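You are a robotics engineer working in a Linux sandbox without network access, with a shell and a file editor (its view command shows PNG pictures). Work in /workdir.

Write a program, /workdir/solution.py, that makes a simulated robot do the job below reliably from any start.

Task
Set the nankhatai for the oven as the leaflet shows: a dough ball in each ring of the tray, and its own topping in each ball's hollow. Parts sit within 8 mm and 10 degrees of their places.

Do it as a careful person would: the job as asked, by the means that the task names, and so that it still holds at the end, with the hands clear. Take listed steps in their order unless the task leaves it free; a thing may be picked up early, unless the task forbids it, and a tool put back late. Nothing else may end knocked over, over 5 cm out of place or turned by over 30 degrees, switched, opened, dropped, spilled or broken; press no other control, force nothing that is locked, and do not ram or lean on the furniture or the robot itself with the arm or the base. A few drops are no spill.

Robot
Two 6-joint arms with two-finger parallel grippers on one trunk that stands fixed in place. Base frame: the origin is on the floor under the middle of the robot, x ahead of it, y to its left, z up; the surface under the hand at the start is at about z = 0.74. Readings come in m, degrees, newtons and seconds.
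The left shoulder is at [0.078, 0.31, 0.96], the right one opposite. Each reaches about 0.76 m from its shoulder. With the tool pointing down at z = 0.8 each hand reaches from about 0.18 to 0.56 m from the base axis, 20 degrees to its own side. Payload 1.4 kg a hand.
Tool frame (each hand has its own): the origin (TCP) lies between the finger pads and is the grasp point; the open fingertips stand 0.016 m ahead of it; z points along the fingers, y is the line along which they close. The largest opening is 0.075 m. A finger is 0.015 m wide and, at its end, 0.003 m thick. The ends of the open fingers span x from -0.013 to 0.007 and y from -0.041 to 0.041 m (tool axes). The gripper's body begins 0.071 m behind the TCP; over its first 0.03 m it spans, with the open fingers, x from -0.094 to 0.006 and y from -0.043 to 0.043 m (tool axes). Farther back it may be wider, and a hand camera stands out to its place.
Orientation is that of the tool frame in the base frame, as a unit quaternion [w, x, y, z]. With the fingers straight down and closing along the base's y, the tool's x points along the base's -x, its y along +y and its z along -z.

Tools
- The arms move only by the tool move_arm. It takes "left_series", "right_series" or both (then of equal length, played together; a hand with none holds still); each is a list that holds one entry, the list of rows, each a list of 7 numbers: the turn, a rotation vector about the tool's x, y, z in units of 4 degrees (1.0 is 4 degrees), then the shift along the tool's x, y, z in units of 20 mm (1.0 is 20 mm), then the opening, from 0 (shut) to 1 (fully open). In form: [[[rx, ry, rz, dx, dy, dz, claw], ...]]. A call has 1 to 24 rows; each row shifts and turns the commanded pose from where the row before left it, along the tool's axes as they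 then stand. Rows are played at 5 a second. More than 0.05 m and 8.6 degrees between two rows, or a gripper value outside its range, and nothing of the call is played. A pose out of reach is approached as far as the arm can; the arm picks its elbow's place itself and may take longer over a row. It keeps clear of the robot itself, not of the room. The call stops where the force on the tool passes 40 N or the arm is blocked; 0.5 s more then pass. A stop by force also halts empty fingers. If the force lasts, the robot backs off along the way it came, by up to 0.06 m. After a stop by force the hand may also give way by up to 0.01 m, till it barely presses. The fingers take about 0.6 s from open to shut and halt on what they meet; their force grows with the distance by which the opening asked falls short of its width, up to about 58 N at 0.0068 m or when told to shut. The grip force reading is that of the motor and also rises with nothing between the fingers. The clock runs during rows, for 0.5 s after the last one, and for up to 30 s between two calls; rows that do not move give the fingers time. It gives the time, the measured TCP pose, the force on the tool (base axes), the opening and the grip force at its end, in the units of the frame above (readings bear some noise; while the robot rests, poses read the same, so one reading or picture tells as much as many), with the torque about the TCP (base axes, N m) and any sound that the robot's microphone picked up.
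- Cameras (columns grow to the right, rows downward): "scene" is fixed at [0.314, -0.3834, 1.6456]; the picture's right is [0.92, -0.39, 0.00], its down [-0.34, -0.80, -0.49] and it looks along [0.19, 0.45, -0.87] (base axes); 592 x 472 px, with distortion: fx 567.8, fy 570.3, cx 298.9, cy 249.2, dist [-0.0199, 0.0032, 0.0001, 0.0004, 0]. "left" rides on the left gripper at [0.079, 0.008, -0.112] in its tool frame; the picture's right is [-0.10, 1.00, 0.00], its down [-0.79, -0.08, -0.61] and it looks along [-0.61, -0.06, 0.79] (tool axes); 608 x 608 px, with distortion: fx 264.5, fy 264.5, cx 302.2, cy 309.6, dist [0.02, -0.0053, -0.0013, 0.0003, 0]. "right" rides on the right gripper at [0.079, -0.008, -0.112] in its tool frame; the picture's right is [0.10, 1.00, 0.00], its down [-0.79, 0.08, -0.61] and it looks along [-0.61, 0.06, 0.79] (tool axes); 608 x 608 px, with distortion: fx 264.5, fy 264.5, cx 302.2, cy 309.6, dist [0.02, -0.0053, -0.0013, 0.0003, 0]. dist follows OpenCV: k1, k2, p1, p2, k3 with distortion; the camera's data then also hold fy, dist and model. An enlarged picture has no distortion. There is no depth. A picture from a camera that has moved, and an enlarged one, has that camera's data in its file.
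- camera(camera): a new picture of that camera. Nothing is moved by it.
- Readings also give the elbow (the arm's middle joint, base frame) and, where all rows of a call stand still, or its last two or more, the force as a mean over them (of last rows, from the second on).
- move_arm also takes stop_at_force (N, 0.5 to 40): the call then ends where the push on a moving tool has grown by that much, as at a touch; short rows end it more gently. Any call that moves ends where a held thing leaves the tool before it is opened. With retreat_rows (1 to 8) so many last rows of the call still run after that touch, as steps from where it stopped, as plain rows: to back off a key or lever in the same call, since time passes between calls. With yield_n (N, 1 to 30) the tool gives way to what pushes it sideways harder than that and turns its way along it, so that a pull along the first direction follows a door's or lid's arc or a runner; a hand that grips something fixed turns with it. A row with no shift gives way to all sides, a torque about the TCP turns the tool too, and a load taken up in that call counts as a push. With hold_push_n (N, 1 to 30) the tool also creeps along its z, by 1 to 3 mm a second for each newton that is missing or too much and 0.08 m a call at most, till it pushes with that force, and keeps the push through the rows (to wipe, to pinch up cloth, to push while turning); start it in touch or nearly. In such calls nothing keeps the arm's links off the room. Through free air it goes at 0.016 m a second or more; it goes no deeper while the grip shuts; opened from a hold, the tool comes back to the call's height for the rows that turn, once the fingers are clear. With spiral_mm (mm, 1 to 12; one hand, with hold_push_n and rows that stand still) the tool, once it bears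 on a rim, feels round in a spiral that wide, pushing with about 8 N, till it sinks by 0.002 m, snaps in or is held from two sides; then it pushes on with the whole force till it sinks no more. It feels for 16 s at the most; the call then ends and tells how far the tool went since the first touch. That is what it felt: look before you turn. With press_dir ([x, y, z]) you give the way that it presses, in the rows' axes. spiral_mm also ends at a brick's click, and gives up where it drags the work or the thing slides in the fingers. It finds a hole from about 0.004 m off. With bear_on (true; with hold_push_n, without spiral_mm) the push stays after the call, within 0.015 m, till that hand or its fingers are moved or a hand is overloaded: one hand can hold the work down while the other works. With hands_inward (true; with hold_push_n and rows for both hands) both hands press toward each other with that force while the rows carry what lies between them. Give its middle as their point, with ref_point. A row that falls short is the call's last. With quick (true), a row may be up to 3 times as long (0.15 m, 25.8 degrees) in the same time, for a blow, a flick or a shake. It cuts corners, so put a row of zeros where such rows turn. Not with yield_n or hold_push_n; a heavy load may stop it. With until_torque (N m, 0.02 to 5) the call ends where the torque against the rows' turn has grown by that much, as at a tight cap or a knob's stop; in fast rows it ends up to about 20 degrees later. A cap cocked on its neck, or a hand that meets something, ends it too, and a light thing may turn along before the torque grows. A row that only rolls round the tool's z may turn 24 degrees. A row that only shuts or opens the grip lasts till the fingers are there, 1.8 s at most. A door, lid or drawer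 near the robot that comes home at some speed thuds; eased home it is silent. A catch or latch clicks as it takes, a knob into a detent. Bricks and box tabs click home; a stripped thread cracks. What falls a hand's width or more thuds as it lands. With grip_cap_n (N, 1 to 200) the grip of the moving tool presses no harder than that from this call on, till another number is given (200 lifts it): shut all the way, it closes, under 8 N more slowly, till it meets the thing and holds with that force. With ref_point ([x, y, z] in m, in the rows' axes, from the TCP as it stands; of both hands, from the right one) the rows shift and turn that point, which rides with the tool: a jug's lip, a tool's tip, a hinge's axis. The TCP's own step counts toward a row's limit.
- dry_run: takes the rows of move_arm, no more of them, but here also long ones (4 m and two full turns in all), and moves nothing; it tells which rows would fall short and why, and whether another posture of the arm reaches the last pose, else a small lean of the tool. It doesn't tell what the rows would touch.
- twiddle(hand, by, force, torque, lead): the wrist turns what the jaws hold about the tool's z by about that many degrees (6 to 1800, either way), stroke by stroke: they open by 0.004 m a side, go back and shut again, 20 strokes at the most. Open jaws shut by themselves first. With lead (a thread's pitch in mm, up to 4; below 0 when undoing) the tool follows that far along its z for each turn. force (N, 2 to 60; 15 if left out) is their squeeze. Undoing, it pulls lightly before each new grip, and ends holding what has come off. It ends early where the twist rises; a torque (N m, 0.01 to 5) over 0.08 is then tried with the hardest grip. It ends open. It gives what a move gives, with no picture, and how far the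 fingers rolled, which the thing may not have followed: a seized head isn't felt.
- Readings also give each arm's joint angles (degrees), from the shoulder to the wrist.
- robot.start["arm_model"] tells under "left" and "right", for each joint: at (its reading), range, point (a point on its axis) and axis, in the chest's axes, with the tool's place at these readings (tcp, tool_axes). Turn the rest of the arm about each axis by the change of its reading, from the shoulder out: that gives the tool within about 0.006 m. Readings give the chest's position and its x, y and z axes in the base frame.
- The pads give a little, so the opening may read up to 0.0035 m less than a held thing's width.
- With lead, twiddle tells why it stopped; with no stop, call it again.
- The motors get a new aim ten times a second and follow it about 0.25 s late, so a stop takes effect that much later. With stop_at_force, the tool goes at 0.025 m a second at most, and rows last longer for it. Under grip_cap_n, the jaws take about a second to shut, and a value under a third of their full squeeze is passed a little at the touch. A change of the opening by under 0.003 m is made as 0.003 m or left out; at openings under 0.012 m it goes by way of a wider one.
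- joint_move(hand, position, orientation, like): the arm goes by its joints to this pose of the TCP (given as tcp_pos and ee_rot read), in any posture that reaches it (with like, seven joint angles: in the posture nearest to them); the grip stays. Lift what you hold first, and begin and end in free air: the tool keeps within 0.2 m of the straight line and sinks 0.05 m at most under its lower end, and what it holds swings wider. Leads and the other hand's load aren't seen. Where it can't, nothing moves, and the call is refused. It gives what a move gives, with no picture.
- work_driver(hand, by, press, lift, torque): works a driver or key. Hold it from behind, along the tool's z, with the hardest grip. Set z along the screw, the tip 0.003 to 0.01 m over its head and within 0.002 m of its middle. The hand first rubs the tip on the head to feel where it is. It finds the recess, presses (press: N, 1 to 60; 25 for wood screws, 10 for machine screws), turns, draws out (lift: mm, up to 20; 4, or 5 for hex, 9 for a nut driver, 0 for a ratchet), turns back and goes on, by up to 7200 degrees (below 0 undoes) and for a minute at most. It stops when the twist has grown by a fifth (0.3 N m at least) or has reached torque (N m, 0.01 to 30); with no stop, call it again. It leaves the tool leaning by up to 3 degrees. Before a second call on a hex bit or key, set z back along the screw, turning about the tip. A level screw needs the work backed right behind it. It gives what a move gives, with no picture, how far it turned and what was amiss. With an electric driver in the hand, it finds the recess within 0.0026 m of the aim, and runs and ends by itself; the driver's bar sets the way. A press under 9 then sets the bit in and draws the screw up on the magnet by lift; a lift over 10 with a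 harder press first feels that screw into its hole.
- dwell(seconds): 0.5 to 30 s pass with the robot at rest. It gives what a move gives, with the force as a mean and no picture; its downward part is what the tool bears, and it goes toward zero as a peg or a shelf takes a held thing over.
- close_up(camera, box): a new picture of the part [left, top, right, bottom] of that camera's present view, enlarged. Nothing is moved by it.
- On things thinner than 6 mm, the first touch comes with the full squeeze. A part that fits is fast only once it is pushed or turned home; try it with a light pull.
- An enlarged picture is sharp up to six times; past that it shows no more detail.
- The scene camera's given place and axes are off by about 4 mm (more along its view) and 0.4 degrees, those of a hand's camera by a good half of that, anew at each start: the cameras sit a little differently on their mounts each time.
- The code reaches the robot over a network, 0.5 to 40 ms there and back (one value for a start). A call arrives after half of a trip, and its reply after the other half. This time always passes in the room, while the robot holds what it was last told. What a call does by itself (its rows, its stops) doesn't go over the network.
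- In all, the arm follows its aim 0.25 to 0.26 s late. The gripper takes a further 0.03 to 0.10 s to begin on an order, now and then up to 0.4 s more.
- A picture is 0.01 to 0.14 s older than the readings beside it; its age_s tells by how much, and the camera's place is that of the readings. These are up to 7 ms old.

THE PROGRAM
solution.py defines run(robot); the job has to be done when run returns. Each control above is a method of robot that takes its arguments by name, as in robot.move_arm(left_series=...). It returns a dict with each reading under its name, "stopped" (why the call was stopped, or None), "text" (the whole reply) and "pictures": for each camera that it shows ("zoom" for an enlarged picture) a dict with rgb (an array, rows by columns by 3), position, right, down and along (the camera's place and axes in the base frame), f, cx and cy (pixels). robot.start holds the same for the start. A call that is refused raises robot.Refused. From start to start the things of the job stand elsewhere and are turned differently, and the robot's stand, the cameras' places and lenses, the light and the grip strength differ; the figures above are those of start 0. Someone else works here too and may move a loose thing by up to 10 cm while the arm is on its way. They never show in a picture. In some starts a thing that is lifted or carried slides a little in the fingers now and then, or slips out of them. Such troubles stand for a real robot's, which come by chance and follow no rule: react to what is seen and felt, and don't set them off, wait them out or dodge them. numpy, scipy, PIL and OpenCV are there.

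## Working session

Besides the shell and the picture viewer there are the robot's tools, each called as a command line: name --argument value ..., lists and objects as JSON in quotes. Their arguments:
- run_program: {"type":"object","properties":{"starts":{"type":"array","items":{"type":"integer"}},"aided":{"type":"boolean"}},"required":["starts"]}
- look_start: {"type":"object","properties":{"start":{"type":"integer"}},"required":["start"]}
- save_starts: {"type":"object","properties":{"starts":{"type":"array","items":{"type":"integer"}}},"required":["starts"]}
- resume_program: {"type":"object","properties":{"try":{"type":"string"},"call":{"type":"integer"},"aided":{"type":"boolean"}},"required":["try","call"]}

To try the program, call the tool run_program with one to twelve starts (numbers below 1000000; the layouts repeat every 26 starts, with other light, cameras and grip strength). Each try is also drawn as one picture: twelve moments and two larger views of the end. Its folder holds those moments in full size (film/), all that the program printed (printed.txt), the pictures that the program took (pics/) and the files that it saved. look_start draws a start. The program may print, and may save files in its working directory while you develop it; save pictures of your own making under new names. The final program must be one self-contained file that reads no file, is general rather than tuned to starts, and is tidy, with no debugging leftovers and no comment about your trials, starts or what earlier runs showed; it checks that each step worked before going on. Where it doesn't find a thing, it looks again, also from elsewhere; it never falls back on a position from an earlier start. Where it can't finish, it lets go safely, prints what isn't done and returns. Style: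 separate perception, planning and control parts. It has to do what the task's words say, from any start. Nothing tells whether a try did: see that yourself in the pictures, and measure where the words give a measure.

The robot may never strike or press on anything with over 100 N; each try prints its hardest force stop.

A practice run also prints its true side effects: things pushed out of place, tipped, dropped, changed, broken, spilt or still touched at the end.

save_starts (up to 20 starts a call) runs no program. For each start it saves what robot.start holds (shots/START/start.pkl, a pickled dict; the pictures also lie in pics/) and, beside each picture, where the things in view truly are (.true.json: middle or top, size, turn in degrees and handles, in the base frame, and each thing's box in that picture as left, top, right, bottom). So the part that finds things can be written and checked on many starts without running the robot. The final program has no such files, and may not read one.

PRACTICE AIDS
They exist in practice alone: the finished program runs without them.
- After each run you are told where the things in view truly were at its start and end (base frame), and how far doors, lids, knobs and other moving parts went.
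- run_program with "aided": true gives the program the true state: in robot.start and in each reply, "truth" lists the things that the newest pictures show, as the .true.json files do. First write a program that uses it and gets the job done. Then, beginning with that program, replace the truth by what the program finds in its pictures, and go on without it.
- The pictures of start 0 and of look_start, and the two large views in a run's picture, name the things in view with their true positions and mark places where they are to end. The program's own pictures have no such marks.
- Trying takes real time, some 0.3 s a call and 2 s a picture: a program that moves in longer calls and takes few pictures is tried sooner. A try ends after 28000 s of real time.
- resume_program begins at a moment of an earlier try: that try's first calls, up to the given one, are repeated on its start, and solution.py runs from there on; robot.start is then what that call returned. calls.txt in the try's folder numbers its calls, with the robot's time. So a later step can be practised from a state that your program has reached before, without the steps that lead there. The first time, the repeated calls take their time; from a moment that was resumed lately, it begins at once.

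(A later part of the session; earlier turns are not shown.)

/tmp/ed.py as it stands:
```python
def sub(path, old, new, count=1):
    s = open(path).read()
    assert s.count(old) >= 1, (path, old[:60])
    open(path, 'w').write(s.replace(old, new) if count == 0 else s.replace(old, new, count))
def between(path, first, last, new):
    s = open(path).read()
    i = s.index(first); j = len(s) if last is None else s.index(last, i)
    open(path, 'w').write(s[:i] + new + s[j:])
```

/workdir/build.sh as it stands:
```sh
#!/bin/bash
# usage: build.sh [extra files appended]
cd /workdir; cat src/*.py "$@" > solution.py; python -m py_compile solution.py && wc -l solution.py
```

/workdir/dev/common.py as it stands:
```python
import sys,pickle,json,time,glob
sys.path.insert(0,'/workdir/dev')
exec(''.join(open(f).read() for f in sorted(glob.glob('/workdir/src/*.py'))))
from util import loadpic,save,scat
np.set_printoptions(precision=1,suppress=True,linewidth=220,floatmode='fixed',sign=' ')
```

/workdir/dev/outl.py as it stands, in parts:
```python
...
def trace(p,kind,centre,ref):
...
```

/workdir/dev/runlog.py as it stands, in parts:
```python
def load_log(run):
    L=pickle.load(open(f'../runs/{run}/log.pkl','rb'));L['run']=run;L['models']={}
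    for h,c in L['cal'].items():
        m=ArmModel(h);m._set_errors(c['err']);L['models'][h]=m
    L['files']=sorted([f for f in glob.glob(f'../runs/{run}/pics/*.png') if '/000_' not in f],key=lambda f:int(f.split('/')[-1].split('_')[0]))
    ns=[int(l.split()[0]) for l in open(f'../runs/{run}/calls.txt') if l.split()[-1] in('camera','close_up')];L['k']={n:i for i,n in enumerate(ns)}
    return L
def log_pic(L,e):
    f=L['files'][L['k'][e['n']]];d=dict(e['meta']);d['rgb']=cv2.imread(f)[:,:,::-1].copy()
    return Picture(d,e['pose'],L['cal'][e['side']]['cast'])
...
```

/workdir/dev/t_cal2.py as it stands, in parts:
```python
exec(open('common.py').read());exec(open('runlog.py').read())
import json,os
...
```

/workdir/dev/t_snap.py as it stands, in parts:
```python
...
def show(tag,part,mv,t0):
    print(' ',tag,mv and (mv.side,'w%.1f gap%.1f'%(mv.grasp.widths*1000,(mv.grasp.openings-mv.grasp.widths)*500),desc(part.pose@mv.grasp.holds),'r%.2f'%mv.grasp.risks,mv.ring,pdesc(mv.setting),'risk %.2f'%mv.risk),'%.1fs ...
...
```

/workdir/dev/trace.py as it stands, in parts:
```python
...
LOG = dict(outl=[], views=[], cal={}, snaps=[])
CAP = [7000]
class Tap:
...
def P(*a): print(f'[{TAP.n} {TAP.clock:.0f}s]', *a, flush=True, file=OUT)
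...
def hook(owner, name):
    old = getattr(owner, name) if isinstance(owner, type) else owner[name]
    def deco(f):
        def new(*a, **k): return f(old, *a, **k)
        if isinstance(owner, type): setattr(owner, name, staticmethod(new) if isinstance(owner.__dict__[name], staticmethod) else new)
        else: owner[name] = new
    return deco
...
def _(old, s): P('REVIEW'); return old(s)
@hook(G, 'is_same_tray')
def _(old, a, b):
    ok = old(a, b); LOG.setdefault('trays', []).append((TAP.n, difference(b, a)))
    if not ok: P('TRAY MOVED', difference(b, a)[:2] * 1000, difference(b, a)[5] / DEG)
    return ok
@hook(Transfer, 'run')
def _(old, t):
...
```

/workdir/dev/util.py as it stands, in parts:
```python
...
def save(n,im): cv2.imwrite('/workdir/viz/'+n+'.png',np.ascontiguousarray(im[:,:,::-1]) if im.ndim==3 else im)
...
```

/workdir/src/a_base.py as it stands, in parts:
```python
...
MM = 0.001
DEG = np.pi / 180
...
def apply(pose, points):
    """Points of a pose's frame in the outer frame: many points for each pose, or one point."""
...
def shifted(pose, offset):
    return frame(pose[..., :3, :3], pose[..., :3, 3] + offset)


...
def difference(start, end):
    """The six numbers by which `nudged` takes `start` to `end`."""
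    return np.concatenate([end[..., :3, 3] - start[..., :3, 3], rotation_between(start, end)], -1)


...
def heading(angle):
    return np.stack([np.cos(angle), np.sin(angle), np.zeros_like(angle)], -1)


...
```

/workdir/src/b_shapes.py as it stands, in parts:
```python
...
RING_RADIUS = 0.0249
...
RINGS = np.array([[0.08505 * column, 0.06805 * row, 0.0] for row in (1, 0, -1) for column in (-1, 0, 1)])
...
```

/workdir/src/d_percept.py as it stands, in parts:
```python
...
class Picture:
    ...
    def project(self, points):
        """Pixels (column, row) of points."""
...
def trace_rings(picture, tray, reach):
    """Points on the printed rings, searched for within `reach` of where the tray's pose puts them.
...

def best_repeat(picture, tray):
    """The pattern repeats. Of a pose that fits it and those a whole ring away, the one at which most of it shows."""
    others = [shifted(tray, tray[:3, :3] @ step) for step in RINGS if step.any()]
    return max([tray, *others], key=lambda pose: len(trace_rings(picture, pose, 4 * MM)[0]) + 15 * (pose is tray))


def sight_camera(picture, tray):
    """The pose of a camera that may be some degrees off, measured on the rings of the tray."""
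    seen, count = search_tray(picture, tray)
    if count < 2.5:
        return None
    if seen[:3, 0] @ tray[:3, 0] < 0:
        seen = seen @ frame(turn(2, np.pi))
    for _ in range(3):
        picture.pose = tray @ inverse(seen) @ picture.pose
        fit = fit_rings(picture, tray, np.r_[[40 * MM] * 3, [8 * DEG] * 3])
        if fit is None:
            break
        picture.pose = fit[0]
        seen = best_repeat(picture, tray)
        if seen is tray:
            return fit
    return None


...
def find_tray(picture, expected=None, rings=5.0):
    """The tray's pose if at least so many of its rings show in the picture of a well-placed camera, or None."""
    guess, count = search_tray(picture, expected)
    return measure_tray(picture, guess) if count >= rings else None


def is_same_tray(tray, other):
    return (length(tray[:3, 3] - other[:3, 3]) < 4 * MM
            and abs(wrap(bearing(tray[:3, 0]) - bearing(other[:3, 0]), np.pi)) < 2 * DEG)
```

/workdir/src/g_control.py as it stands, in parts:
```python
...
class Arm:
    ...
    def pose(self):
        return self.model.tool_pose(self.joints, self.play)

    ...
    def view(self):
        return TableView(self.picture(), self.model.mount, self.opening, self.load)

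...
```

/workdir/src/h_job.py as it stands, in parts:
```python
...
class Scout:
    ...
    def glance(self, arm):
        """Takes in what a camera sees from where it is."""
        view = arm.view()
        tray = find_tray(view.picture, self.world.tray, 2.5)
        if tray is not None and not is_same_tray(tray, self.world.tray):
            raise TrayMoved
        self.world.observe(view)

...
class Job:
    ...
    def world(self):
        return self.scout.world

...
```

```bash
cd /workdir && cat > /tmp/e3.py <<'E'
exec(open('/tmp/ed.py').read())
between('src/d_percept.py','def best_repeat','def sight_camera','''def repeats(tray):
    """The tray's poses a whole ring away, at which a part of the pattern looks the same."""
    return [shifted(tray, tray[:3, :3] @ step) for step in RINGS if step.any()]


def best_repeat(picture, tray):
    """Of a pose that fits the pattern and its repeats, the one at which most of the rings show."""
    return max([tray, *repeats(tray)],
               key=lambda pose: len(trace_rings(picture, pose, 4 * MM)[0]) + 15 * (pose is tray))


''')
s=open('src/d_percept.py').read()
s+='''

def has_moved(picture, tray):
    """Whether a picture that may show only a few of the rings tells that the tray is no longer at this pose."""
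    seen = find_tray(picture, tray, 2.5)
    if seen is None or is_same_tray(seen, tray):
        return False
    return not any(is_same_tray(seen, pose) for pose in repeats(tray)) or best_repeat(picture, tray) is not tray
'''
open('src/d_percept.py','w').write(s)
sub('src/h_job.py','''        tray = find_tray(view.picture, self.world.tray, 2.5)
        if tray is not None and not is_same_tray(tray, self.world.tray):
''','''        if has_moved(view.picture, self.world.tray):
''')
between('dev/trace.py',"@hook(G, 'is_same_tray')","@hook(Transfer, 'run')","""@hook(G, 'has_moved')
def _(old, pic, tray):
    r = old(pic, tray)
    if r: d = difference(tray, find_tray(pic, tray, 2.5)); P('TRAY MOVED', d[:2] * 1000, d[5] / DEG)
    return r
""")
E
python /tmp/e3.py; cd dev; cat > t_moved.py <<'E'
exec(open('common.py').read());exec(open('runlog.py').read())
import re,os
ims=[]
for f in sorted(glob.glob('../runs/03[01]_start*/trace.txt')):
    run=f.split('/')[2]
    if run=='031_start119': continue
    lines=open(f).read().split('\n');ns=[(int(l[1:].split()[0]),i) for i,l in enumerate(lines) if 'TRAY MOVED' in l]
    if not ns: continue
    L=load_log(run);tray=L['table'][0]
    for n,i in ns:
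        e=[e for e in L['views'] if e['n']==n]
        if not e: print(run,n,'no view');continue
        pic=log_pic(L,e[0]);seen=find_tray(pic,tray,2.5)
        print(run,n,lines[i].split('MOVED')[1][:14],has_moved(pic,tray),[len(trace_rings(pic,p,4*MM)[0]) for p in [tray,*repeats(tray)]],[l for l in lines[i:i+12] if '] tray' in l][:1],tray[:3,3]*1000)
        im=pic.rgb.astype(np.uint8).copy()
        for T,c in((tray,(0,255,0)),(seen,(255,0,255))):
            for r in apply(T,RINGS): cv2.polylines(im,[pic.project(r+RING_RADIUS*heading(np.linspace(0,6.3,30))).astype(np.int32)],True,c,1)
        im=cv2.resize(im,(380,380),interpolation=cv2.INTER_AREA);cv2.putText(im,run[9:]+':'+str(n),(3,370),0,0.6,(255,255,255),1);ims.append(im)
while len(ims)%5: ims.append(0*ims[0])
save('a',np.vstack([np.hstack(ims[k:k+5]) for k in range(0,len(ims),5)]))
E
python t_moved.py
```

```text
030_start52 471  [-0.3 -4.9] - True [19, 9, 11, 2, 14, 6, 11, 16, 6] ['[474 892s] tray [ 543.0  125.1  744.0] t0 yaw-90'] [ 542.7  125.5  744.0]
030_start52 833  [-0.0 -5.5] - True [19, 10, 10, 2, 14, 8, 12, 16, 7] ['[846 1600s] tray [ 543.0  125.2  744.0] t0 yaw-90'] [ 542.7  125.5  744.0]
030_start53 571  [ -0.3 -85.2] False [44, 2, 44, 55, 2, 58, 0, 26, 34] ['[574 1074s] tray [ 535.5   84.9  744.0] t0 yaw-91'] [ 534.9   84.6  744.0]
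030_start53 601  [  0.3 -84.9] False [68, 16, 68, 72, 16, 73, 6, 41, 46] ['[604 1136s] tray [ 533.7   85.3  744.0] t0 yaw-91'] [ 534.9   84.6  744.0]
030_start75 719  [68.4 -1.9] 0 False [28, 23, 28, 26, 22, 26, 15, 18, 18] ['[731 1361s] tray [ 549.5  239.2  744.0] t0 yaw-91'] [ 548.7  239.9  744.0]
031_start108 92  [ 68.2   1.5] False [163, 136, 163, 108, 136, 108, 81, 80, 32] ['[102 228s] tray [ 521.7  251.7  744.0] t0 yaw-89'] [ 522.0  252.1  744.0]
031_start108 119  [ 68.1   1.5] False [163, 148, 164, 97, 147, 96, 80, 78, 30] ['[129 281s] tray [ 522.7  251.6  744.0] t0 yaw-89'] [ 522.0  252.1  744.0]
031_start108 145  [ 68.3   1.0] False [167, 139, 167, 109, 139, 108, 80, 80, 32] ['[156 334s] tray [ 521.8  251.4  744.0] t0 yaw-89'] [ 522.0  252.1  744.0]
031_start108 174  [ 67.7   1.9] False [154, 139, 154, 96, 139, 96, 81, 78, 30] ['[184 393s] tray [ 521.3  251.8  744.0] t0 yaw-89'] [ 522.0  252.1  744.0]
031_start108 248  [ 66.8   1.6] False [159, 84, 161, 131, 82, 130, 74, 106, 80] ['[260 534s] tray [ 522.1  251.9  744.0] t0 yaw-89'] [ 522.0  252.1  744.0]
031_start108 629  [ 68.2   1.1] False [30, 25, 30, 24, 25, 24, 14, 16, 13] ['[641 1250s] tray [ 521.2  252.1  744.0] t0 yaw-89'] [ 522.0  252.1  744.0]
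031_start110 404  [ 4.7 -0.6] - True [19, 18, 19, 15, 18, 15, 11, 11, 8] ['[406 788s] tray [ 538.5  111.6  744.0] t0 yaw-90'] [ 538.6  112.3  744.0]
031_start110 452  [67.4 -0.2] - False [32, 29, 32, 15, 29, 15, 15, 15, 3] ['[462 895s] tray [ 537.9  113.3  744.0] t0 yaw-90'] [ 538.6  112.3  744.0]
031_start110 480  [ 66.3   0.2] False [15, 17, 16, 5, 16, 4, 10, 10, 2] ['[490 946s] tray [ 537.8  113.0  744.0] t0 yaw-90'] [ 538.6  112.3  744.0]
031_start116 505  [-2.7  3.2] - True [26, 10, 16, 15, 20, 20, 15, 16, 11] ['[518 1008s] tray [ 558.1  233.3  744.0] t0 yaw-89'] [ 558.8  233.6  744.0]
031_start120 356  [-2.5  3.7] - True [36, 18, 9, 0, 47, 4, 37, 32, 4] ['[368 742s] tray [ 504.3  248.3  744.0] t0 yaw-97'] [ 504.6  248.9  744.0]
```

```bash
cd /workdir && sed -i 's/^CAP = \[7000\]/CAP = [4800]/' dev/trace.py && awk 'length>120' src/*.py; ./build.sh dev/trace.py && cp -r src src_bak_032
```

```text
2381 solution.py
```

run_program --starts '[119,128,129,131,133,135,137,138,139,143,144,147]' --aided false

```text
start 119: the program ran to its end; ended at 1593 s after 786 calls; force stops 0; side effects: none; picture: runs/032_start119/film.png
truly, at the start (base frame, m): lined oven tray middle [0.533, 0.13, 0.746], turned -87.0 degrees; cardamom dough ball middle [0.552, 0.434, 0.756], turned 112.0 degrees; whole almond middle [0.51, -0.236, 0.752], turned 103.0 degrees; cardamom dough ball middle [0.618, 0.347, 0.756], turned -90.0 degrees; whole almond middle [0.598, -0.037, 0.744], turned -5.0 degrees; cardamom dough ball middle [0.463, 0.52, 0.756], turned -105.0 degrees; whole almond middle [0.425, -0.156, 0.752], turned 125.0 degrees; rose dough ball middle [0.422, 0.34, 0.754], turned -71.0 degrees; candied cherry middle [0.475, -0.116, 0.755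], turned -41.0 degrees; rose dough ball middle [0.545, 0.495, 0.756], turned -90.0 degrees; candied cherry middle [0.518, -0.186, 0.755], turned 154.0 degrees; rose dough ball middle [0.618, 0.421, 0.756], turned -90.0 degrees; candied cherry middle [0.544, -0.272, 0.748], turned 139.0 degrees; cocoa dough ball middle [0.627, 0.517, 0.756], turned 99.0 degrees; pistachio kernel middle [0.513, -0.099, 0.753], turned -178.0 degrees; cocoa dough ball middle [0.473, 0.44, 0.756], turned 126.0 degrees
truly, at the end (base frame, m): lined oven tray middle [0.533, 0.13, 0.746], turned -87.0 degrees; cardamom dough ball middle [0.601, 0.134, 0.752], turned 116.0 degrees; whole almond middle [0.603, 0.134, 0.762], turned -85.0 degrees; cardamom dough ball middle [0.607, 0.048, 0.752], turned -149.0 degrees; whole almond middle [0.606, 0.05, 0.762], turned -86.0 degrees; cardamom dough ball middle [0.595, 0.22, 0.752], turned -120.0 degrees; whole almond middle [0.595, 0.219, 0.762], turned -85.0 degrees; rose dough ball middle [0.527, 0.216, 0.752], turned -168.0 degrees; candied cherry middle [0.527, 0.216, 0.764], turned 9.0 degrees; rose dough ball middle [0.534, 0.13, 0.752], turned -117.0 degrees; candied cherry middle [0.54, 0.044, 0.764], turned -112.0 degrees; rose dough ball middle [0.539, 0.045, 0.752], turned -115.0 degrees; candied cherry middle [0.535, 0.128, 0.764], turned 171.0 degrees; cocoa dough ball middle [0.47, 0.041, 0.752], turned 56.0 degrees; pistachio kernel middle [0.47, 0.04, 0.762], turned -87.0 degrees; cocoa dough ball middle [0.458, 0.212, 0.752], turned 98.0 degrees
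all parts are in place

start 128: the program ran to its end; ended at 1993 s after 963 calls; force stops 0; side effects: none; picture: runs/032_start128/film.png
truly, at the start (base frame, m): lined oven tray middle [0.514, 0.167, 0.746], turned -92.0 degrees; cardamom dough ball middle [0.536, 0.472, 0.756], turned -94.0 degrees; whole almond middle [0.628, -0.153, 0.746], turned 110.0 degrees; cardamom dough ball middle [0.652, 0.403, 0.755], turned -177.0 degrees; whole almond middle [0.565, -0.153, 0.752], turned 180.0 degrees; cardamom dough ball middle [0.42, 0.544, 0.754], turned 114.0 degrees; whole almond middle [0.529, -0.06, 0.752], turned 2.0 degrees; rose dough ball middle [0.456, 0.404, 0.756], turned -94.0 degrees; candied cherry middle [0.404, -0.175, 0.747], turned 12.0 degrees; rose dough ball middle [0.541, 0.546, 0.756], turned -94.0 degrees; candied cherry middle [0.436, -0.11, 0.755], turned 2.0 degrees; rose dough ball middle [0.61, 0.466, 0.756], turned -94.0 degrees; candied cherry middle [0.399, -0.035, 0.747], turned -18.0 degrees; cocoa dough ball middle [0.65, 0.539, 0.756], turned 110.0 degrees; pistachio kernel middle [0.561, -0.015, 0.753], turned -112.0 degrees; cocoa dough ball middle [0.462, 0.478, 0.756], turned -94.0 degrees
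truly, at the end (base frame, m): lined oven tray middle [0.514, 0.167, 0.746], turned -92.0 degrees; cardamom dough ball middle [0.582, 0.165, 0.752], turned 98.0 degrees; whole almond middle [0.579, 0.079, 0.762], turned -92.0 degrees; cardamom dough ball middle [0.579, 0.08, 0.752], turned 129.0 degrees; whole almond middle [0.58, 0.163, 0.762], turned -92.0 degrees; cardamom dough ball middle [0.585, 0.25, 0.752], turned 10.0 degrees; whole almond middle [0.584, 0.251, 0.762], turned -91.0 degrees; rose dough ball middle [0.517, 0.253, 0.752], turned 39.0 degrees; candied cherry middle [0.512, 0.083, 0.764], turned 25.0 degrees; rose dough ball middle [0.511, 0.167, 0.752], turned -141.0 degrees; candied cherry middle [0.516, 0.253, 0.764], turned 30.0 degrees; rose dough ball middle [0.511, 0.082, 0.752], turned -129.0 degrees; candied cherry middle [0.512, 0.169, 0.764], turned 35.0 degrees; cocoa dough ball middle [0.441, 0.084, 0.752], turned 45.0 degrees; pistachio kernel middle [0.447, 0.169, 0.762], turned -93.0 degrees; cocoa dough ball middle [0.449, 0.254, 0.752], turned 71.0 degrees
all parts are in place

start 129: the program ran to its end; ended at 1907 s after 939 calls; force stops 0; side effects: none; picture: runs/032_start129/film.png
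truly, at the start (base frame, m): lined oven tray middle [0.541, 0.177, 0.746], turned -89.0 degrees; cardamom dough ball middle [0.525, 0.465, 0.756], turned 103.0 degrees; whole almond middle [0.485, -0.199, 0.75], turned 144.0 degrees; cardamom dough ball middle [0.596, 0.398, 0.756], turned -141.0 degrees; whole almond middle [0.517, -0.202, 0.746], turned 166.0 degrees; cardamom dough ball middle [0.461, 0.544, 0.756], turned -90.0 degrees; whole almond middle [0.418, -0.139, 0.744], turned 86.0 degrees; rose dough ball middle [0.455, 0.364, 0.756], turned 104.0 degrees; candied cherry middle [0.592, -0.041, 0.755], turned -114.0 degrees; rose dough ball middle [0.535, 0.544, 0.756], turned -90.0 degrees; candied cherry middle [0.524, -0.037, 0.755], turned 143.0 degrees; rose dough ball middle [0.609, 0.47, 0.756], turned -90.0 degrees; candied cherry middle [0.505, -0.138, 0.755], turned -147.0 degrees; cocoa dough ball middle [0.618, 0.555, 0.756], turned 127.0 degrees; pistachio kernel middle [0.422, -0.04, 0.745], turned -100.0 degrees; cocoa dough ball middle [0.461, 0.47, 0.756], turned -90.0 degrees
truly, at the end (base frame, m): lined oven tray middle [0.541, 0.177, 0.746], turned -89.0 degrees; cardamom dough ball middle [0.611, 0.178, 0.752], turned 117.0 degrees; whole almond middle [0.609, 0.178, 0.762], turned -90.0 degrees; cardamom dough ball middle [0.61, 0.092, 0.752], turned 158.0 degrees; whole almond middle [0.61, 0.091, 0.762], turned -89.0 degrees; cardamom dough ball middle [0.608, 0.263, 0.752], turned -118.0 degrees; whole almond middle [0.608, 0.263, 0.762], turned -89.0 degrees; rose dough ball middle [0.541, 0.26, 0.752], turned -59.0 degrees; candied cherry middle [0.54, 0.26, 0.764], turned -83.0 degrees; rose dough ball middle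 [0.541, 0.177, 0.752], turned 1.0 degrees; candied cherry middle [0.544, 0.177, 0.764], turned 176.0 degrees; rose dough ball middle [0.542, 0.091, 0.752], turned -128.0 degrees; candied cherry middle [0.544, 0.09, 0.764], turned -147.0 degrees; cocoa dough ball middle [0.473, 0.092, 0.752], turned 65.0 degrees; pistachio kernel middle [0.471, 0.263, 0.762], turned -89.0 degrees; cocoa dough ball middle [0.472, 0.262, 0.752], turned -105.0 degrees
all parts are in place

start 131: the program ran to its end; ended at 2125 s after 1050 calls; force stops 0; side effects: none; picture: runs/032_start131/film.png
truly, at the start (base frame, m): lined oven tray middle [0.532, 0.087, 0.746], turned -90.0 degrees; cardamom dough ball middle [0.538, 0.388, 0.756], turned -93.0 degrees; whole almond middle [0.627, -0.129, 0.746], turned -72.0 degrees; cardamom dough ball middle [0.609, 0.311, 0.756], turned -93.0 degrees; whole almond middle [0.462, -0.116, 0.752], turned 84.0 degrees; cardamom dough ball middle [0.468, 0.465, 0.756], turned -93.0 degrees; whole almond middle [0.423, -0.157, 0.744], turned 96.0 degrees; rose dough ball middle [0.462, 0.283, 0.756], turned -165.0 degrees; candied cherry middle [0.437, -0.192, 0.755], turned -11.0 degrees; rose dough ball middle [0.542, 0.462, 0.756], turned -93.0 degrees; candied cherry middle [0.435, -0.239, 0.755], turned 5.0 degrees; rose dough ball middle [0.626, 0.394, 0.756], turned -87.0 degrees; candied cherry middle [0.511, -0.276, 0.755], turned 30.0 degrees; cocoa dough ball middle [0.615, 0.459, 0.756], turned -93.0 degrees; pistachio kernel middle [0.465, -0.295, 0.753], turned -55.0 degrees; cocoa dough ball middle [0.439, 0.404, 0.756], turned 19.0 degrees
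truly, at the end (base frame, m): lined oven tray middle [0.532, 0.087, 0.746], turned -90.0 degrees; cardamom dough ball middle [0.602, 0.086, 0.752], turned -97.0 degrees; whole almond middle [0.602, 0.087, 0.762], turned -91.0 degrees; cardamom dough ball middle [0.6, 0.002, 0.752], turned -121.0 degrees; whole almond middle [0.601, 0.17, 0.762], turned -90.0 degrees; cardamom dough ball middle [0.601, 0.171, 0.752], turned -116.0 degrees; whole almond middle [0.599, 0.002, 0.762], turned -90.0 degrees; rose dough ball middle [0.531, 0.171, 0.752], turned -166.0 degrees; candied cherry middle [0.531, 0.168, 0.764], turned 36.0 degrees; rose dough ball middle [0.532, 0.089, 0.752], turned 90.0 degrees; candied cherry middle [0.534, 0.004, 0.764], turned -133.0 degrees; rose dough ball middle [0.532, 0.002, 0.752], turned -122.0 degrees; candied cherry middle [0.533, 0.09, 0.764], turned 116.0 degrees; cocoa dough ball middle [0.463, 0.003, 0.752], turned -122.0 degrees; cocoa dough ball middle [0.464, 0.172, 0.752], turned -26.0 degrees; pistachio kernel middle [0.464, 0.003, 0.762], turned -90.0 degrees
all parts are in place

start 133: the program ran to its end; ended at 3270 s after 1588 calls; force stops 0; side effects: none; picture: runs/032_start133/film.png
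truly, at the start (base frame, m): lined oven tray middle [0.547, 0.12, 0.746], turned -89.0 degrees; cardamom dough ball middle [0.535, 0.421, 0.756], turned -90.0 degrees; whole almond middle [0.507, -0.142, 0.752], turned 55.0 degrees; cardamom dough ball middle [0.593, 0.333, 0.756], turned 11.0 degrees; whole almond middle [0.594, -0.152, 0.752], turned 146.0 degrees; cardamom dough ball middle [0.473, 0.51, 0.756], turned 2.0 degrees; whole almond middle [0.61, -0.113, 0.752], turned 166.0 degrees; rose dough ball middle [0.471, 0.341, 0.756], turned 69.0 degrees; candied cherry middle [0.431, -0.204, 0.755], turned 36.0 degrees; rose dough ball middle [0.535, 0.495, 0.756], turned -90.0 degrees; candied cherry middle [0.528, -0.069, 0.755], turned -11.0 degrees; rose dough ball middle [0.631, 0.408, 0.756], turned -108.0 degrees; candied cherry middle [0.437, -0.255, 0.747], turned 160.0 degrees; cocoa dough ball middle [0.623, 0.497, 0.756], turned -40.0 degrees; pistachio kernel middle [0.506, -0.287, 0.745], turned -1.0 degrees; cocoa dough ball middle [0.415, 0.413, 0.755], turned 135.0 degrees
truly, at the end (base frame, m): lined oven tray middle [0.547, 0.12, 0.746], turned -89.0 degrees; cardamom dough ball middle [0.616, 0.121, 0.752], turned -106.0 degrees; whole almond middle [0.616, 0.206, 0.762], turned -89.0 degrees; cardamom dough ball middle [0.617, 0.036, 0.752], turned 27.0 degrees; whole almond middle [0.616, 0.122, 0.762], turned -89.0 degrees; cardamom dough ball middle [0.615, 0.206, 0.752], turned -70.0 degrees; whole almond middle [0.617, 0.036, 0.762], turned -89.0 degrees; rose dough ball middle [0.546, 0.205, 0.752], turned 69.0 degrees; candied cherry middle [0.547, 0.038, 0.764], turned 95.0 degrees; rose dough ball middle [0.547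, 0.12, 0.752], turned -117.0 degrees; candied cherry middle [0.548, 0.206, 0.764], turned 20.0 degrees; rose dough ball middle [0.547, 0.034, 0.752], turned -140.0 degrees; candied cherry middle [0.547, 0.119, 0.764], turned 131.0 degrees; cocoa dough ball middle [0.479, 0.033, 0.752], turned -99.0 degrees; pistachio kernel middle [0.479, 0.203, 0.762], turned -89.0 degrees; cocoa dough ball middle [0.479, 0.203, 0.752], turned -117.0 degrees
dev cap

start 135: the program ran to its end; ended at 1760 s after 877 calls; force stops 0; side effects: none; picture: runs/032_start135/film.png
truly, at the start (base frame, m): lined oven tray middle [0.54, 0.125, 0.746], turned -90.0 degrees; cardamom dough ball middle [0.542, 0.429, 0.756], turned -92.0 degrees; whole almond middle [0.444, -0.101, 0.752], turned 125.0 degrees; cardamom dough ball middle [0.651, 0.316, 0.756], turned 50.0 degrees; whole almond middle [0.594, -0.152, 0.752], turned -15.0 degrees; cardamom dough ball middle [0.426, 0.527, 0.755], turned -133.0 degrees; whole almond middle [0.444, -0.217, 0.752], turned -127.0 degrees; rose dough ball middle [0.443, 0.327, 0.756], turned 173.0 degrees; candied cherry middle [0.497, -0.038, 0.747], turned 12.0 degrees; rose dough ball middle [0.528, 0.526, 0.756], turned 9.0 degrees; candied cherry middle [0.654, -0.206, 0.747], turned -134.0 degrees; rose dough ball middle [0.616, 0.427, 0.756], turned -92.0 degrees; candied cherry middle [0.484, -0.112, 0.755], turned 89.0 degrees; cocoa dough ball middle [0.613, 0.524, 0.756], turned -14.0 degrees; pistachio kernel middle [0.542, -0.137, 0.753], turned -111.0 degrees; cocoa dough ball middle [0.468, 0.431, 0.756], turned -92.0 degrees
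truly, at the end (base frame, m): lined oven tray middle [0.54, 0.125, 0.746], turned -90.0 degrees; cardamom dough ball middle [0.607, 0.125, 0.752], turned -26.0 degrees; whole almond middle [0.606, 0.126, 0.762], turned -88.0 degrees; cardamom dough ball middle [0.608, 0.04, 0.752], turned 18.0 degrees; whole almond middle [0.608, 0.21, 0.762], turned -90.0 degrees; cardamom dough ball middle [0.608, 0.209, 0.752], turned 116.0 degrees; whole almond middle [0.606, 0.039, 0.762], turned -88.0 degrees; rose dough ball middle [0.539, 0.21, 0.752], turned 82.0 degrees; candied cherry middle [0.538, 0.211, 0.764], turned 87.0 degrees; rose dough ball middle [0.539, 0.126, 0.752], turned -37.0 degrees; candied cherry middle [0.54, 0.041, 0.764], turned 142.0 degrees; rose dough ball middle [0.539, 0.04, 0.752], turned -151.0 degrees; candied cherry middle [0.538, 0.127, 0.764], turned 118.0 degrees; cocoa dough ball middle [0.471, 0.04, 0.752], turned -60.0 degrees; pistachio kernel middle [0.471, 0.21, 0.762], turned -90.0 degrees; cocoa dough ball middle [0.472, 0.21, 0.752], turned 74.0 degrees
all parts are in place

start 137: the program ran to its end; ended at 2188 s after 1108 calls; force stops 0; side effects: none; picture: runs/032_start137/film.png
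truly, at the start (base frame, m): lined oven tray middle [0.55, 0.078, 0.746], turned -178.0 degrees; cardamom dough ball middle [0.481, 0.433, 0.756], turned 158.0 degrees; whole almond middle [0.569, -0.255, 0.752], turned 116.0 degrees; cardamom dough ball middle [0.586, 0.288, 0.756], turned -54.0 degrees; whole almond middle [0.619, -0.249, 0.752], turned -131.0 degrees; cardamom dough ball middle [0.653, 0.284, 0.756], turned -95.0 degrees; whole almond middle [0.593, -0.116, 0.752], turned 56.0 degrees; rose dough ball middle [0.427, 0.308, 0.755], turned 176.0 degrees; candied cherry middle [0.5, -0.151, 0.755], turned 118.0 degrees; rose dough ball middle [0.553, 0.443, 0.756], turned -93.0 degrees; candied cherry middle [0.507, -0.302, 0.755], turned 165.0 degrees; rose dough ball middle [0.596, 0.356, 0.756], turned -114.0 degrees; candied cherry middle [0.652, -0.19, 0.747], turned -63.0 degrees; cocoa dough ball middle [0.627, 0.439, 0.756], turned -93.0 degrees; pistachio kernel middle [0.405, -0.294, 0.746], turned 61.0 degrees; cocoa dough ball middle [0.506, 0.332, 0.756], turned -5.0 degrees
truly, at the end (base frame, m): lined oven tray middle [0.55, 0.078, 0.746], turned -178.0 degrees; cardamom dough ball middle [0.469, 0.009, 0.752], turned 100.0 degrees; whole almond middle [0.467, 0.008, 0.762], turned -178.0 degrees; cardamom dough ball middle [0.552, 0.011, 0.752], turned -71.0 degrees; whole almond middle [0.633, 0.011, 0.762], turned 178.0 degrees; cardamom dough ball middle [0.635, 0.011, 0.752], turned -84.0 degrees; whole almond middle [0.551, 0.01, 0.762], turned -178.0 degrees; rose dough ball middle [0.465, 0.075, 0.752], turned 40.0 degrees; candied cherry middle [0.635, 0.082, 0.764], turned 135.0 degrees; rose dough ball middle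 [0.55, 0.079, 0.752], turned -133.0 degrees; candied cherry middle [0.464, 0.071, 0.764], turned -119.0 degrees; rose dough ball middle [0.635, 0.081, 0.752], turned -113.0 degrees; candied cherry middle [0.55, 0.08, 0.764], turned -153.0 degrees; cocoa dough ball middle [0.548, 0.146, 0.752], turned -136.0 degrees; pistachio kernel middle [0.462, 0.146, 0.762], turned -177.0 degrees; cocoa dough ball middle [0.463, 0.145, 0.752], turned 99.0 degrees
all parts are in place

start 138: the program ran to its end; ended at 1647 s after 837 calls; force stops 0; side effects: none; picture: runs/032_start138/film.png
truly, at the start (base frame, m): lined oven tray middle [0.54, 0.125, 0.746], turned -90.0 degrees; cardamom dough ball middle [0.536, 0.421, 0.756], turned -88.0 degrees; whole almond middle [0.49, -0.073, 0.752], turned 100.0 degrees; cardamom dough ball middle [0.629, 0.326, 0.756], turned -98.0 degrees; whole almond middle [0.538, -0.162, 0.752], turned 155.0 degrees; cardamom dough ball middle [0.413, 0.489, 0.755], turned -31.0 degrees; whole almond middle [0.616, -0.127, 0.752], turned 72.0 degrees; rose dough ball middle [0.465, 0.344, 0.756], turned -88.0 degrees; candied cherry middle [0.483, -0.194, 0.755], turned 2.0 degrees; rose dough ball middle [0.539, 0.527, 0.756], turned 68.0 degrees; candied cherry middle [0.415, -0.13, 0.747], turned 49.0 degrees; rose dough ball middle [0.61, 0.424, 0.756], turned -88.0 degrees; candied cherry middle [0.615, -0.044, 0.749], turned 2.0 degrees; cocoa dough ball middle [0.629, 0.516, 0.756], turned 159.0 degrees; pistachio kernel middle [0.548, -0.252, 0.745], turned -1.0 degrees; cocoa dough ball middle [0.455, 0.399, 0.756], turned -172.0 degrees
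truly, at the end (base frame, m): lined oven tray middle [0.54, 0.125, 0.746], turned -90.0 degrees; cardamom dough ball middle [0.609, 0.125, 0.752], turned -74.0 degrees; whole almond middle [0.606, 0.211, 0.762], turned -90.0 degrees; cardamom dough ball middle [0.608, 0.04, 0.752], turned -128.0 degrees; whole almond middle [0.61, 0.125, 0.762], turned -90.0 degrees; cardamom dough ball middle [0.607, 0.21, 0.752], turned -143.0 degrees; whole almond middle [0.609, 0.039, 0.762], turned -89.0 degrees; rose dough ball middle [0.539, 0.211, 0.752], turned -102.0 degrees; candied cherry middle [0.54, 0.039, 0.764], turned -14.0 degrees; rose dough ball middle [0.54, 0.125, 0.752], turned 160.0 degrees; candied cherry middle [0.54, 0.126, 0.764], turned 94.0 degrees; rose dough ball middle [0.541, 0.039, 0.752], turned -105.0 degrees; candied cherry middle [0.538, 0.211, 0.764], turned -169.0 degrees; cocoa dough ball middle [0.471, 0.039, 0.752], turned 98.0 degrees; pistachio kernel middle [0.474, 0.212, 0.762], turned -90.0 degrees; cocoa dough ball middle [0.472, 0.211, 0.752], turned 157.0 degrees
all parts are in place

start 139: the program ran to its end; ended at 1556 s after 779 calls; force stops 0; side effects: none; picture: runs/032_start139/film.png
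truly, at the start (base frame, m): lined oven tray middle [0.527, 0.126, 0.746], turned -91.0 degrees; cardamom dough ball middle [0.535, 0.42, 0.756], turned -90.0 degrees; whole almond middle [0.448, -0.25, 0.752], turned 91.0 degrees; cardamom dough ball middle [0.656, 0.344, 0.754], turned -48.0 degrees; whole almond middle [0.502, -0.213, 0.752], turned -62.0 degrees; cardamom dough ball middle [0.421, 0.503, 0.756], turned 173.0 degrees; whole almond middle [0.489, -0.162, 0.752], turned 148.0 degrees; rose dough ball middle [0.431, 0.364, 0.756], turned 6.0 degrees; candied cherry middle [0.571, -0.034, 0.747], turned -26.0 degrees; rose dough ball middle [0.551, 0.492, 0.756], turned 133.0 degrees; candied cherry middle [0.528, -0.159, 0.755], turned 59.0 degrees; rose dough ball middle [0.609, 0.42, 0.756], turned -90.0 degrees; candied cherry middle [0.462, -0.072, 0.755], turned -18.0 degrees; cocoa dough ball middle [0.621, 0.488, 0.756], turned 108.0 degrees; pistachio kernel middle [0.569, -0.25, 0.753], turned -175.0 degrees; cocoa dough ball middle [0.433, 0.431, 0.756], turned -4.0 degrees
truly, at the end (base frame, m): lined oven tray middle [0.527, 0.126, 0.746], turned -91.0 degrees; cardamom dough ball middle [0.59, 0.126, 0.752], turned -76.0 degrees; whole almond middle [0.597, 0.208, 0.762], turned -91.0 degrees; cardamom dough ball middle [0.593, 0.04, 0.752], turned 95.0 degrees; whole almond middle [0.595, 0.041, 0.762], turned -90.0 degrees; cardamom dough ball middle [0.596, 0.21, 0.752], turned -85.0 degrees; whole almond middle [0.591, 0.124, 0.762], turned -92.0 degrees; rose dough ball middle [0.529, 0.21, 0.752], turned 20.0 degrees; candied cherry middle [0.527, 0.04, 0.764], turned 134.0 degrees; rose dough ball middle [0.528, 0.126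, 0.752], turned -136.0 degrees; candied cherry middle [0.525, 0.128, 0.764], turned 72.0 degrees; rose dough ball middle [0.525, 0.041, 0.752], turned -121.0 degrees; candied cherry middle [0.529, 0.21, 0.764], turned 27.0 degrees; cocoa dough ball middle [0.458, 0.129, 0.752], turned 90.0 degrees; pistachio kernel middle [0.458, 0.042, 0.762], turned -92.0 degrees; cocoa dough ball middle [0.46, 0.211, 0.752], turned 144.0 degrees
all parts are in place

start 143: the program ran to its end; ended at 3137 s after 1419 calls; force stops 0; side effects: none; picture: runs/032_start143/film.png
truly, at the start (base frame, m): lined oven tray middle [0.52, 0.221, 0.746], turned -90.0 degrees; cardamom dough ball middle [0.548, 0.52, 0.756], turned -84.0 degrees; whole almond middle [0.462, -0.066, 0.752], turned 9.0 degrees; cardamom dough ball middle [0.629, 0.454, 0.756], turned -84.0 degrees; whole almond middle [0.433, -0.003, 0.752], turned 99.0 degrees; cardamom dough ball middle [0.529, 0.595, 0.756], turned -115.0 degrees; whole almond middle [0.604, -0.016, 0.752], turned -132.0 degrees; rose dough ball middle [0.444, 0.435, 0.756], turned -154.0 degrees; candied cherry middle [0.539, -0.124, 0.755], turned -167.0 degrees; rose dough ball middle [0.429, 0.524, 0.756], turned -4.0 degrees; candied cherry middle [0.5, -0.105, 0.755], turned -78.0 degrees; rose dough ball middle [0.622, 0.528, 0.756], turned -84.0 degrees; candied cherry middle [0.558, -0.048, 0.755], turned 143.0 degrees; cocoa dough ball middle [0.615, 0.601, 0.756], turned -84.0 degrees; pistachio kernel middle [0.372, -0.125, 0.745], turned 86.0 degrees; cocoa dough ball middle [0.491, 0.52, 0.756], turned 8.0 degrees
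truly, at the end (base frame, m): lined oven tray middle [0.52, 0.221, 0.746], turned -90.0 degrees; cardamom dough ball middle [0.587, 0.22, 0.752], turned -147.0 degrees; whole almond middle [0.588, 0.22, 0.762], turned -92.0 degrees; cardamom dough ball middle [0.587, 0.136, 0.752], turned -99.0 degrees; whole almond middle [0.588, 0.304, 0.762], turned -89.0 degrees; cardamom dough ball middle [0.588, 0.305, 0.752], turned -112.0 degrees; whole almond middle [0.586, 0.136, 0.762], turned -90.0 degrees; rose dough ball middle [0.518, 0.221, 0.752], turned -15.0 degrees; candied cherry middle [0.519, 0.137, 0.764], turned -122.0 degrees; rose dough ball middle [0.52, 0.306, 0.752], turned 107.0 degrees; candied cherry middle [0.52, 0.221, 0.764], turned -49.0 degrees; rose dough ball middle [0.517, 0.136, 0.752], turned -130.0 degrees; candied cherry middle [0.52, 0.306, 0.764], turned 158.0 degrees; cocoa dough ball middle [0.449, 0.136, 0.752], turned -41.0 degrees; pistachio kernel middle [0.297, -0.02, 0.745], turned -162.0 degrees; cocoa dough ball middle [0.45, 0.306, 0.752], turned -173.0 degrees
dev cap

start 144: the program ran to its end; ended at 1631 s after 810 calls; force stops 0; side effects: none; picture: runs/032_start144/film.png
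truly, at the start (base frame, m): lined oven tray middle [0.54, 0.125, 0.746], turned -90.0 degrees; cardamom dough ball middle [0.553, 0.413, 0.756], turned -79.0 degrees; whole almond middle [0.433, -0.092, 0.752], turned 159.0 degrees; cardamom dough ball middle [0.63, 0.446, 0.756], turned 110.0 degrees; whole almond middle [0.605, -0.128, 0.752], turned -158.0 degrees; cardamom dough ball middle [0.421, 0.527, 0.756], turned 133.0 degrees; whole almond middle [0.413, -0.264, 0.744], turned 119.0 degrees; rose dough ball middle [0.425, 0.352, 0.756], turned 40.0 degrees; candied cherry middle [0.459, -0.153, 0.755], turned -49.0 degrees; rose dough ball middle [0.493, 0.522, 0.756], turned 169.0 degrees; candied cherry middle [0.441, -0.212, 0.755], turned 117.0 degrees; rose dough ball middle [0.492, 0.405, 0.756], turned -7.0 degrees; candied cherry middle [0.639, -0.204, 0.748], turned -59.0 degrees; cocoa dough ball middle [0.593, 0.511, 0.756], turned 96.0 degrees; pistachio kernel middle [0.562, -0.168, 0.753], turned 92.0 degrees; cocoa dough ball middle [0.43, 0.42, 0.756], turned -15.0 degrees
truly, at the end (base frame, m): lined oven tray middle [0.54, 0.125, 0.746], turned -90.0 degrees; cardamom dough ball middle [0.609, 0.125, 0.752], turned -96.0 degrees; whole almond middle [0.608, 0.126, 0.762], turned -90.0 degrees; cardamom dough ball middle [0.607, 0.039, 0.752], turned 34.0 degrees; whole almond middle [0.607, 0.039, 0.762], turned -89.0 degrees; cardamom dough ball middle [0.609, 0.21, 0.752], turned 174.0 degrees; whole almond middle [0.609, 0.211, 0.762], turned -90.0 degrees; rose dough ball middle [0.539, 0.21, 0.752], turned 169.0 degrees; candied cherry middle [0.541, 0.039, 0.764], turned 42.0 degrees; rose dough ball middle [0.54,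 0.039, 0.752], turned 110.0 degrees; candied cherry middle [0.544, 0.128, 0.764], turned 86.0 degrees; rose dough ball middle [0.541, 0.125, 0.752], turned 98.0 degrees; candied cherry middle [0.539, 0.207, 0.764], turned 150.0 degrees; cocoa dough ball middle [0.471, 0.04, 0.752], turned 19.0 degrees; pistachio kernel middle [0.472, 0.127, 0.762], turned -90.0 degrees; cocoa dough ball middle [0.47, 0.212, 0.752], turned -45.0 degrees
all parts are in place

start 147: the program ran to its end; ended at 3052 s after 1343 calls; force stops 0; side effects: none; picture: runs/032_start147/film.png
truly, at the start (base frame, m): lined oven tray middle [0.54, 0.125, 0.746], turned -90.0 degrees; cardamom dough ball middle [0.535, 0.42, 0.756], turned -90.0 degrees; whole almond middle [0.514, -0.175, 0.752], turned 87.0 degrees; cardamom dough ball middle [0.64, 0.344, 0.756], turned -78.0 degrees; whole almond middle [0.495, -0.233, 0.752], turned 162.0 degrees; cardamom dough ball middle [0.461, 0.494, 0.756], turned -90.0 degrees; whole almond middle [0.541, -0.066, 0.752], turned -33.0 degrees; rose dough ball middle [0.461, 0.346, 0.756], turned -90.0 degrees; candied cherry middle [0.487, -0.031, 0.747], turned 170.0 degrees; rose dough ball middle [0.535, 0.494, 0.756], turned -90.0 degrees; candied cherry middle [0.451, -0.209, 0.755], turned 170.0 degrees; rose dough ball middle [0.609, 0.42, 0.756], turned -90.0 degrees; candied cherry middle [0.553, -0.159, 0.755], turned 7.0 degrees; cocoa dough ball middle [0.631, 0.482, 0.756], turned 99.0 degrees; pistachio kernel middle [0.602, -0.062, 0.753], turned 75.0 degrees; cocoa dough ball middle [0.449, 0.411, 0.756], turned -73.0 degrees
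truly, at the end (base frame, m): lined oven tray middle [0.54, 0.125, 0.746], turned -90.0 degrees; cardamom dough ball middle [0.607, 0.125, 0.752], turned -74.0 degrees; whole almond middle [0.608, 0.123, 0.762], turned -91.0 degrees; cardamom dough ball middle [0.607, 0.041, 0.752], turned -109.0 degrees; whole almond middle [0.611, 0.21, 0.762], turned -91.0 degrees; cardamom dough ball middle [0.607, 0.211, 0.752], turned 17.0 degrees; whole almond middle [0.64, 0.028, 0.748], turned -144.0 degrees; rose dough ball middle [0.541, 0.21, 0.752], turned 107.0 degrees; candied cherry middle [0.54, 0.212, 0.764], turned -117.0 degrees; rose dough ball middle [0.541, 0.125, 0.752], turned -2.0 degrees; candied cherry middle [0.542, 0.126, 0.764], turned -120.0 degrees; rose dough ball middle [0.541, 0.04, 0.752], turned -107.0 degrees; candied cherry middle [0.541, 0.04, 0.764], turned 7.0 degrees; cocoa dough ball middle [0.472, 0.04, 0.752], turned 52.0 degrees; pistachio kernel middle [0.47, 0.211, 0.762], turned -90.0 degrees; cocoa dough ball middle [0.472, 0.211, 0.752], turned 16.0 degrees
dev cap
```

```bash
cd /workdir; cat dev/brief.sh dev/show.sh; for r in 133 143 147; do tail -1 runs/032_start$r/trace.txt; done; dev/brief.sh 032_start147 | cut -c1-170 | tail -150 | head -120
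```

```text
#!/bin/bash
# only the unusual lines of a trace, with the plan before them
grep -nE 'PLAN NONE|FAILED|STOPPED|SOUND|MIRAGE|GONE|CHANGED|ADAPT|BAD|no outline|settle False|survey|tray|ring None$|real|TWIST|CLEAR|TRAY|LOST|REVIEW|calls ([6-9]|[0-9][0-9])' /workdir/runs/$1/trace.txt | sed 's/  */ /g' | cut -c1-${2:-170}
#!/bin/bash
# show.sh RUN from to [width]
awk -v a=$2 -v b=$3 '$2 ~ /s]$/ {n=substr($1,2)+0; if (n>=a && n<=b) print}' /workdir/runs/$1/trace.txt | sed 's/  */ /g; s/\[ /[/g; s/^\[\([0-9]*\) [0-9]*s\]/\1/' | cut -c1-${4:-150}
[1588 3270s] real 4801s cpu 774s
[1419 3137s] real 4801s cpu 901s
[1343 3052s] real 4803s cpu 979s
1:[3 6s] tray [ 539.7 126.3 744.0] t0 yaw-90
4:[51 127s] tray [ 539.7 126.3 744.0] t0 yaw-90
5:[77 179s] survey False [[193.0, 193.0], [230.0, 209.0]] rose(535,496)0.93 rose(609,421)0.93 rose(461,348)0.93 coco(449,413)0.92 card(644,350)0.92 coco(528,329)0.92 card
25:[117 285s] hold [ 0.0 0.0 0.0] [ 0.0 0.0 0.0] BAD w38.2/0.8N t0 
90:[270 599s] hold [ 0.0 0.0 0.0] [ 0.0 0.0 0.0] BAD w38.2/0.5N t16 
170:[464 981s] hold [ 0.1 -0.1 -0.7] [-1.1 -2.2 3.6] BAD,ok w22.5/2.8N t75 
173:[469 992s] no outline almond [ 607.1 42.2 783.1]
174:[469 992s] hold LOST [ 0.0 0.0 0.0] [ 0.0 0.0 0.0] w22.0/0.1N t3 
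175:[471 994s] no outline almond [ 605.3 39.6 783.0]
176:[471 994s] hold LOST [ 0.0 0.0 0.0] [ 0.0 0.0 0.0] w22.0/0.1N t4 
178:[474 999s] TRANSFER FAILED
179:[476 1004s] no outline almond [541.1 -65.1 752.5]
181:[477 1004s] inspect almond [541.1 -65.1 752.5] GONE 
183:[487 1026s] PLAN NONE almond
186:[498 1058s] PLAN NONE almond
188:[527 1130s] survey False [[192.0, 193.0], [230.0, 230.0]] pist(605,-158)0.98 pist(602,-61)0.98 pist(513,-134)0.95 cher(487,-26)0.88 cher(553,-158)0.84 cher(449,-209)0
190:[537 1174s] PLAN NONE almond
200:[549 1197s] TRANSFER FAILED
202:[559 1219s] PLAN NONE almond
205:[568 1250s] PLAN NONE almond
208:[595 1311s] survey False [[192.0, 193.0], [229.0, 230.0]] pist(605,-158)0.98 pist(602,-61)0.98 pist(513,-134)0.95 cher(487,-26)0.88 cher(553,-158)0.84 cher(449,-209)0
211:[612 1372s] inspect almond [ 637.4 265.2 757.0] GONE 
212:[612 1372s] PLAN NONE almond
225:[635 1424s] TRANSFER FAILED
228:[658 1472s] inspect almond [ 641.1 29.6 749.4] t0 yaw-145 BAD2,18 
229:[658 1472s] PLAN NONE almond
232:[663 1488s] PLAN NONE almond
234:[688 1538s] survey False [[192.0, 191.0], [229.0, 229.0]] pist(605,-158)0.98 pist(602,-61)0.98 pist(513,-134)0.95 cher(487,-26)0.88 cher(553,-158)0.84 cher(449,-209)0
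236:[693 1568s] PLAN NONE almond
239:[698 1579s] PLAN NONE almond
242:[703 1590s] PLAN NONE almond
244:[730 1651s] survey False [[191.0, 192.0], [230.0, 230.0]] pist(605,-158)0.98 pist(602,-61)0.98 pist(513,-134)0.95 cher(487,-26)0.88 cher(553,-158)0.84 cher(449,-209)0
246:[735 1685s] PLAN NONE almond
248:[751 1718s] inspect almond [553.9 -4.9 742.7] MIRAGE 
249:[751 1718s] PLAN NONE almond
252:[757 1739s] PLAN NONE almond
255:[762 1751s] PLAN NONE almond
258:[767 1768s] PLAN NONE almond
261:[772 1780s] PLAN NONE almond
264:[778 1799s] PLAN NONE almond
267:[783 1813s] PLAN NONE almond
270:[788 1826s] PLAN NONE almond
273:[793 1838s] PLAN NONE almond
276:[798 1853s] PLAN NONE almond
279:[803 1866s] PLAN NONE almond
282:[808 1879s] PLAN NONE almond
285:[813 1893s] PLAN NONE almond
288:[818 1911s] PLAN NONE almond
291:[823 1928s] PLAN NONE almond
294:[828 1943s] PLAN NONE almond
297:[833 1961s] PLAN NONE almond
300:[838 1978s] PLAN NONE almond
303:[843 1990s] PLAN NONE almond
306:[875 2055s] survey False [[192.0, 192.0], [230.0, 229.0]] pist(605,-158)0.98 pist(602,-61)0.98 pist(513,-134)0.95 cher(487,-26)0.88 cher(553,-158)0.84 cher(449,-209)0
308:[931 2164s] survey True [[192.0, 192.0], [229.0, 229.0]] pist(605,-158)0.98 pist(602,-61)0.98 pist(513,-134)0.95 cher(487,-26)0.88 cher(553,-158)0.84 cher(449,-209)0.
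309:[943 2218s] inspect almond [ 429.9 6.5 757.0] MIRAGE BAD1,BAD3,BAD3 
349:[1043 2421s] settle True calls 7 miss [-0.7 -0.6 -0.6] rot [-0.2 -0.2 -0.1] elbow 69 F [-4.3, -3.0, 1.1]
368:[1099 2538s] settle True calls 6 miss [-0.2 0.5 0.0] rot [ 0.2 -0.4 0.3] elbow 57 F [-2.3, 3.5, -0.1]
392:[1158 2650s] hold [ 0.0 0.0 0.0] [ 0.0 0.0 0.0] BAD,BAD w10.5/3.0N t6 
403:[1193 2723s] hold [ 1.5 -0.6 -4.3] [ -6.8 -11.4 0.4] BAD,ok w10.3/4.1N t21 
404:[1196 2730s] hold [ 0.0 0.0 0.0] [ 0.0 0.0 0.0] BAD,BAD w10.3/4.3N t3 
418:[1234 2800s] REVIEW
436:[1269 2841s] PLAN NONE almond
439:[1274 2854s] PLAN NONE almond
442:[1279 2869s] PLAN NONE almond
445:[1284 2881s] PLAN NONE almond
448:[1292 2904s] PLAN NONE almond
451:[1298 2919s] PLAN NONE almond
454:[1303 2935s] PLAN NONE almond
456:[1314 2963s] inspect almond [ 640.3 30.3 748.5] t0 yaw-144 BAD6,19 
457:[1314 2963s] PLAN NONE almond
460:[1320 2983s] PLAN NONE almond
463:[1325 2999s] PLAN NONE almond
466:[1332 3018s] PLAN NONE almond
469:[1338 3036s] PLAN NONE almond
472:[1343 3052s] PLAN NONE almond
474:[1343 3052s] real 4803s cpu 979s
```

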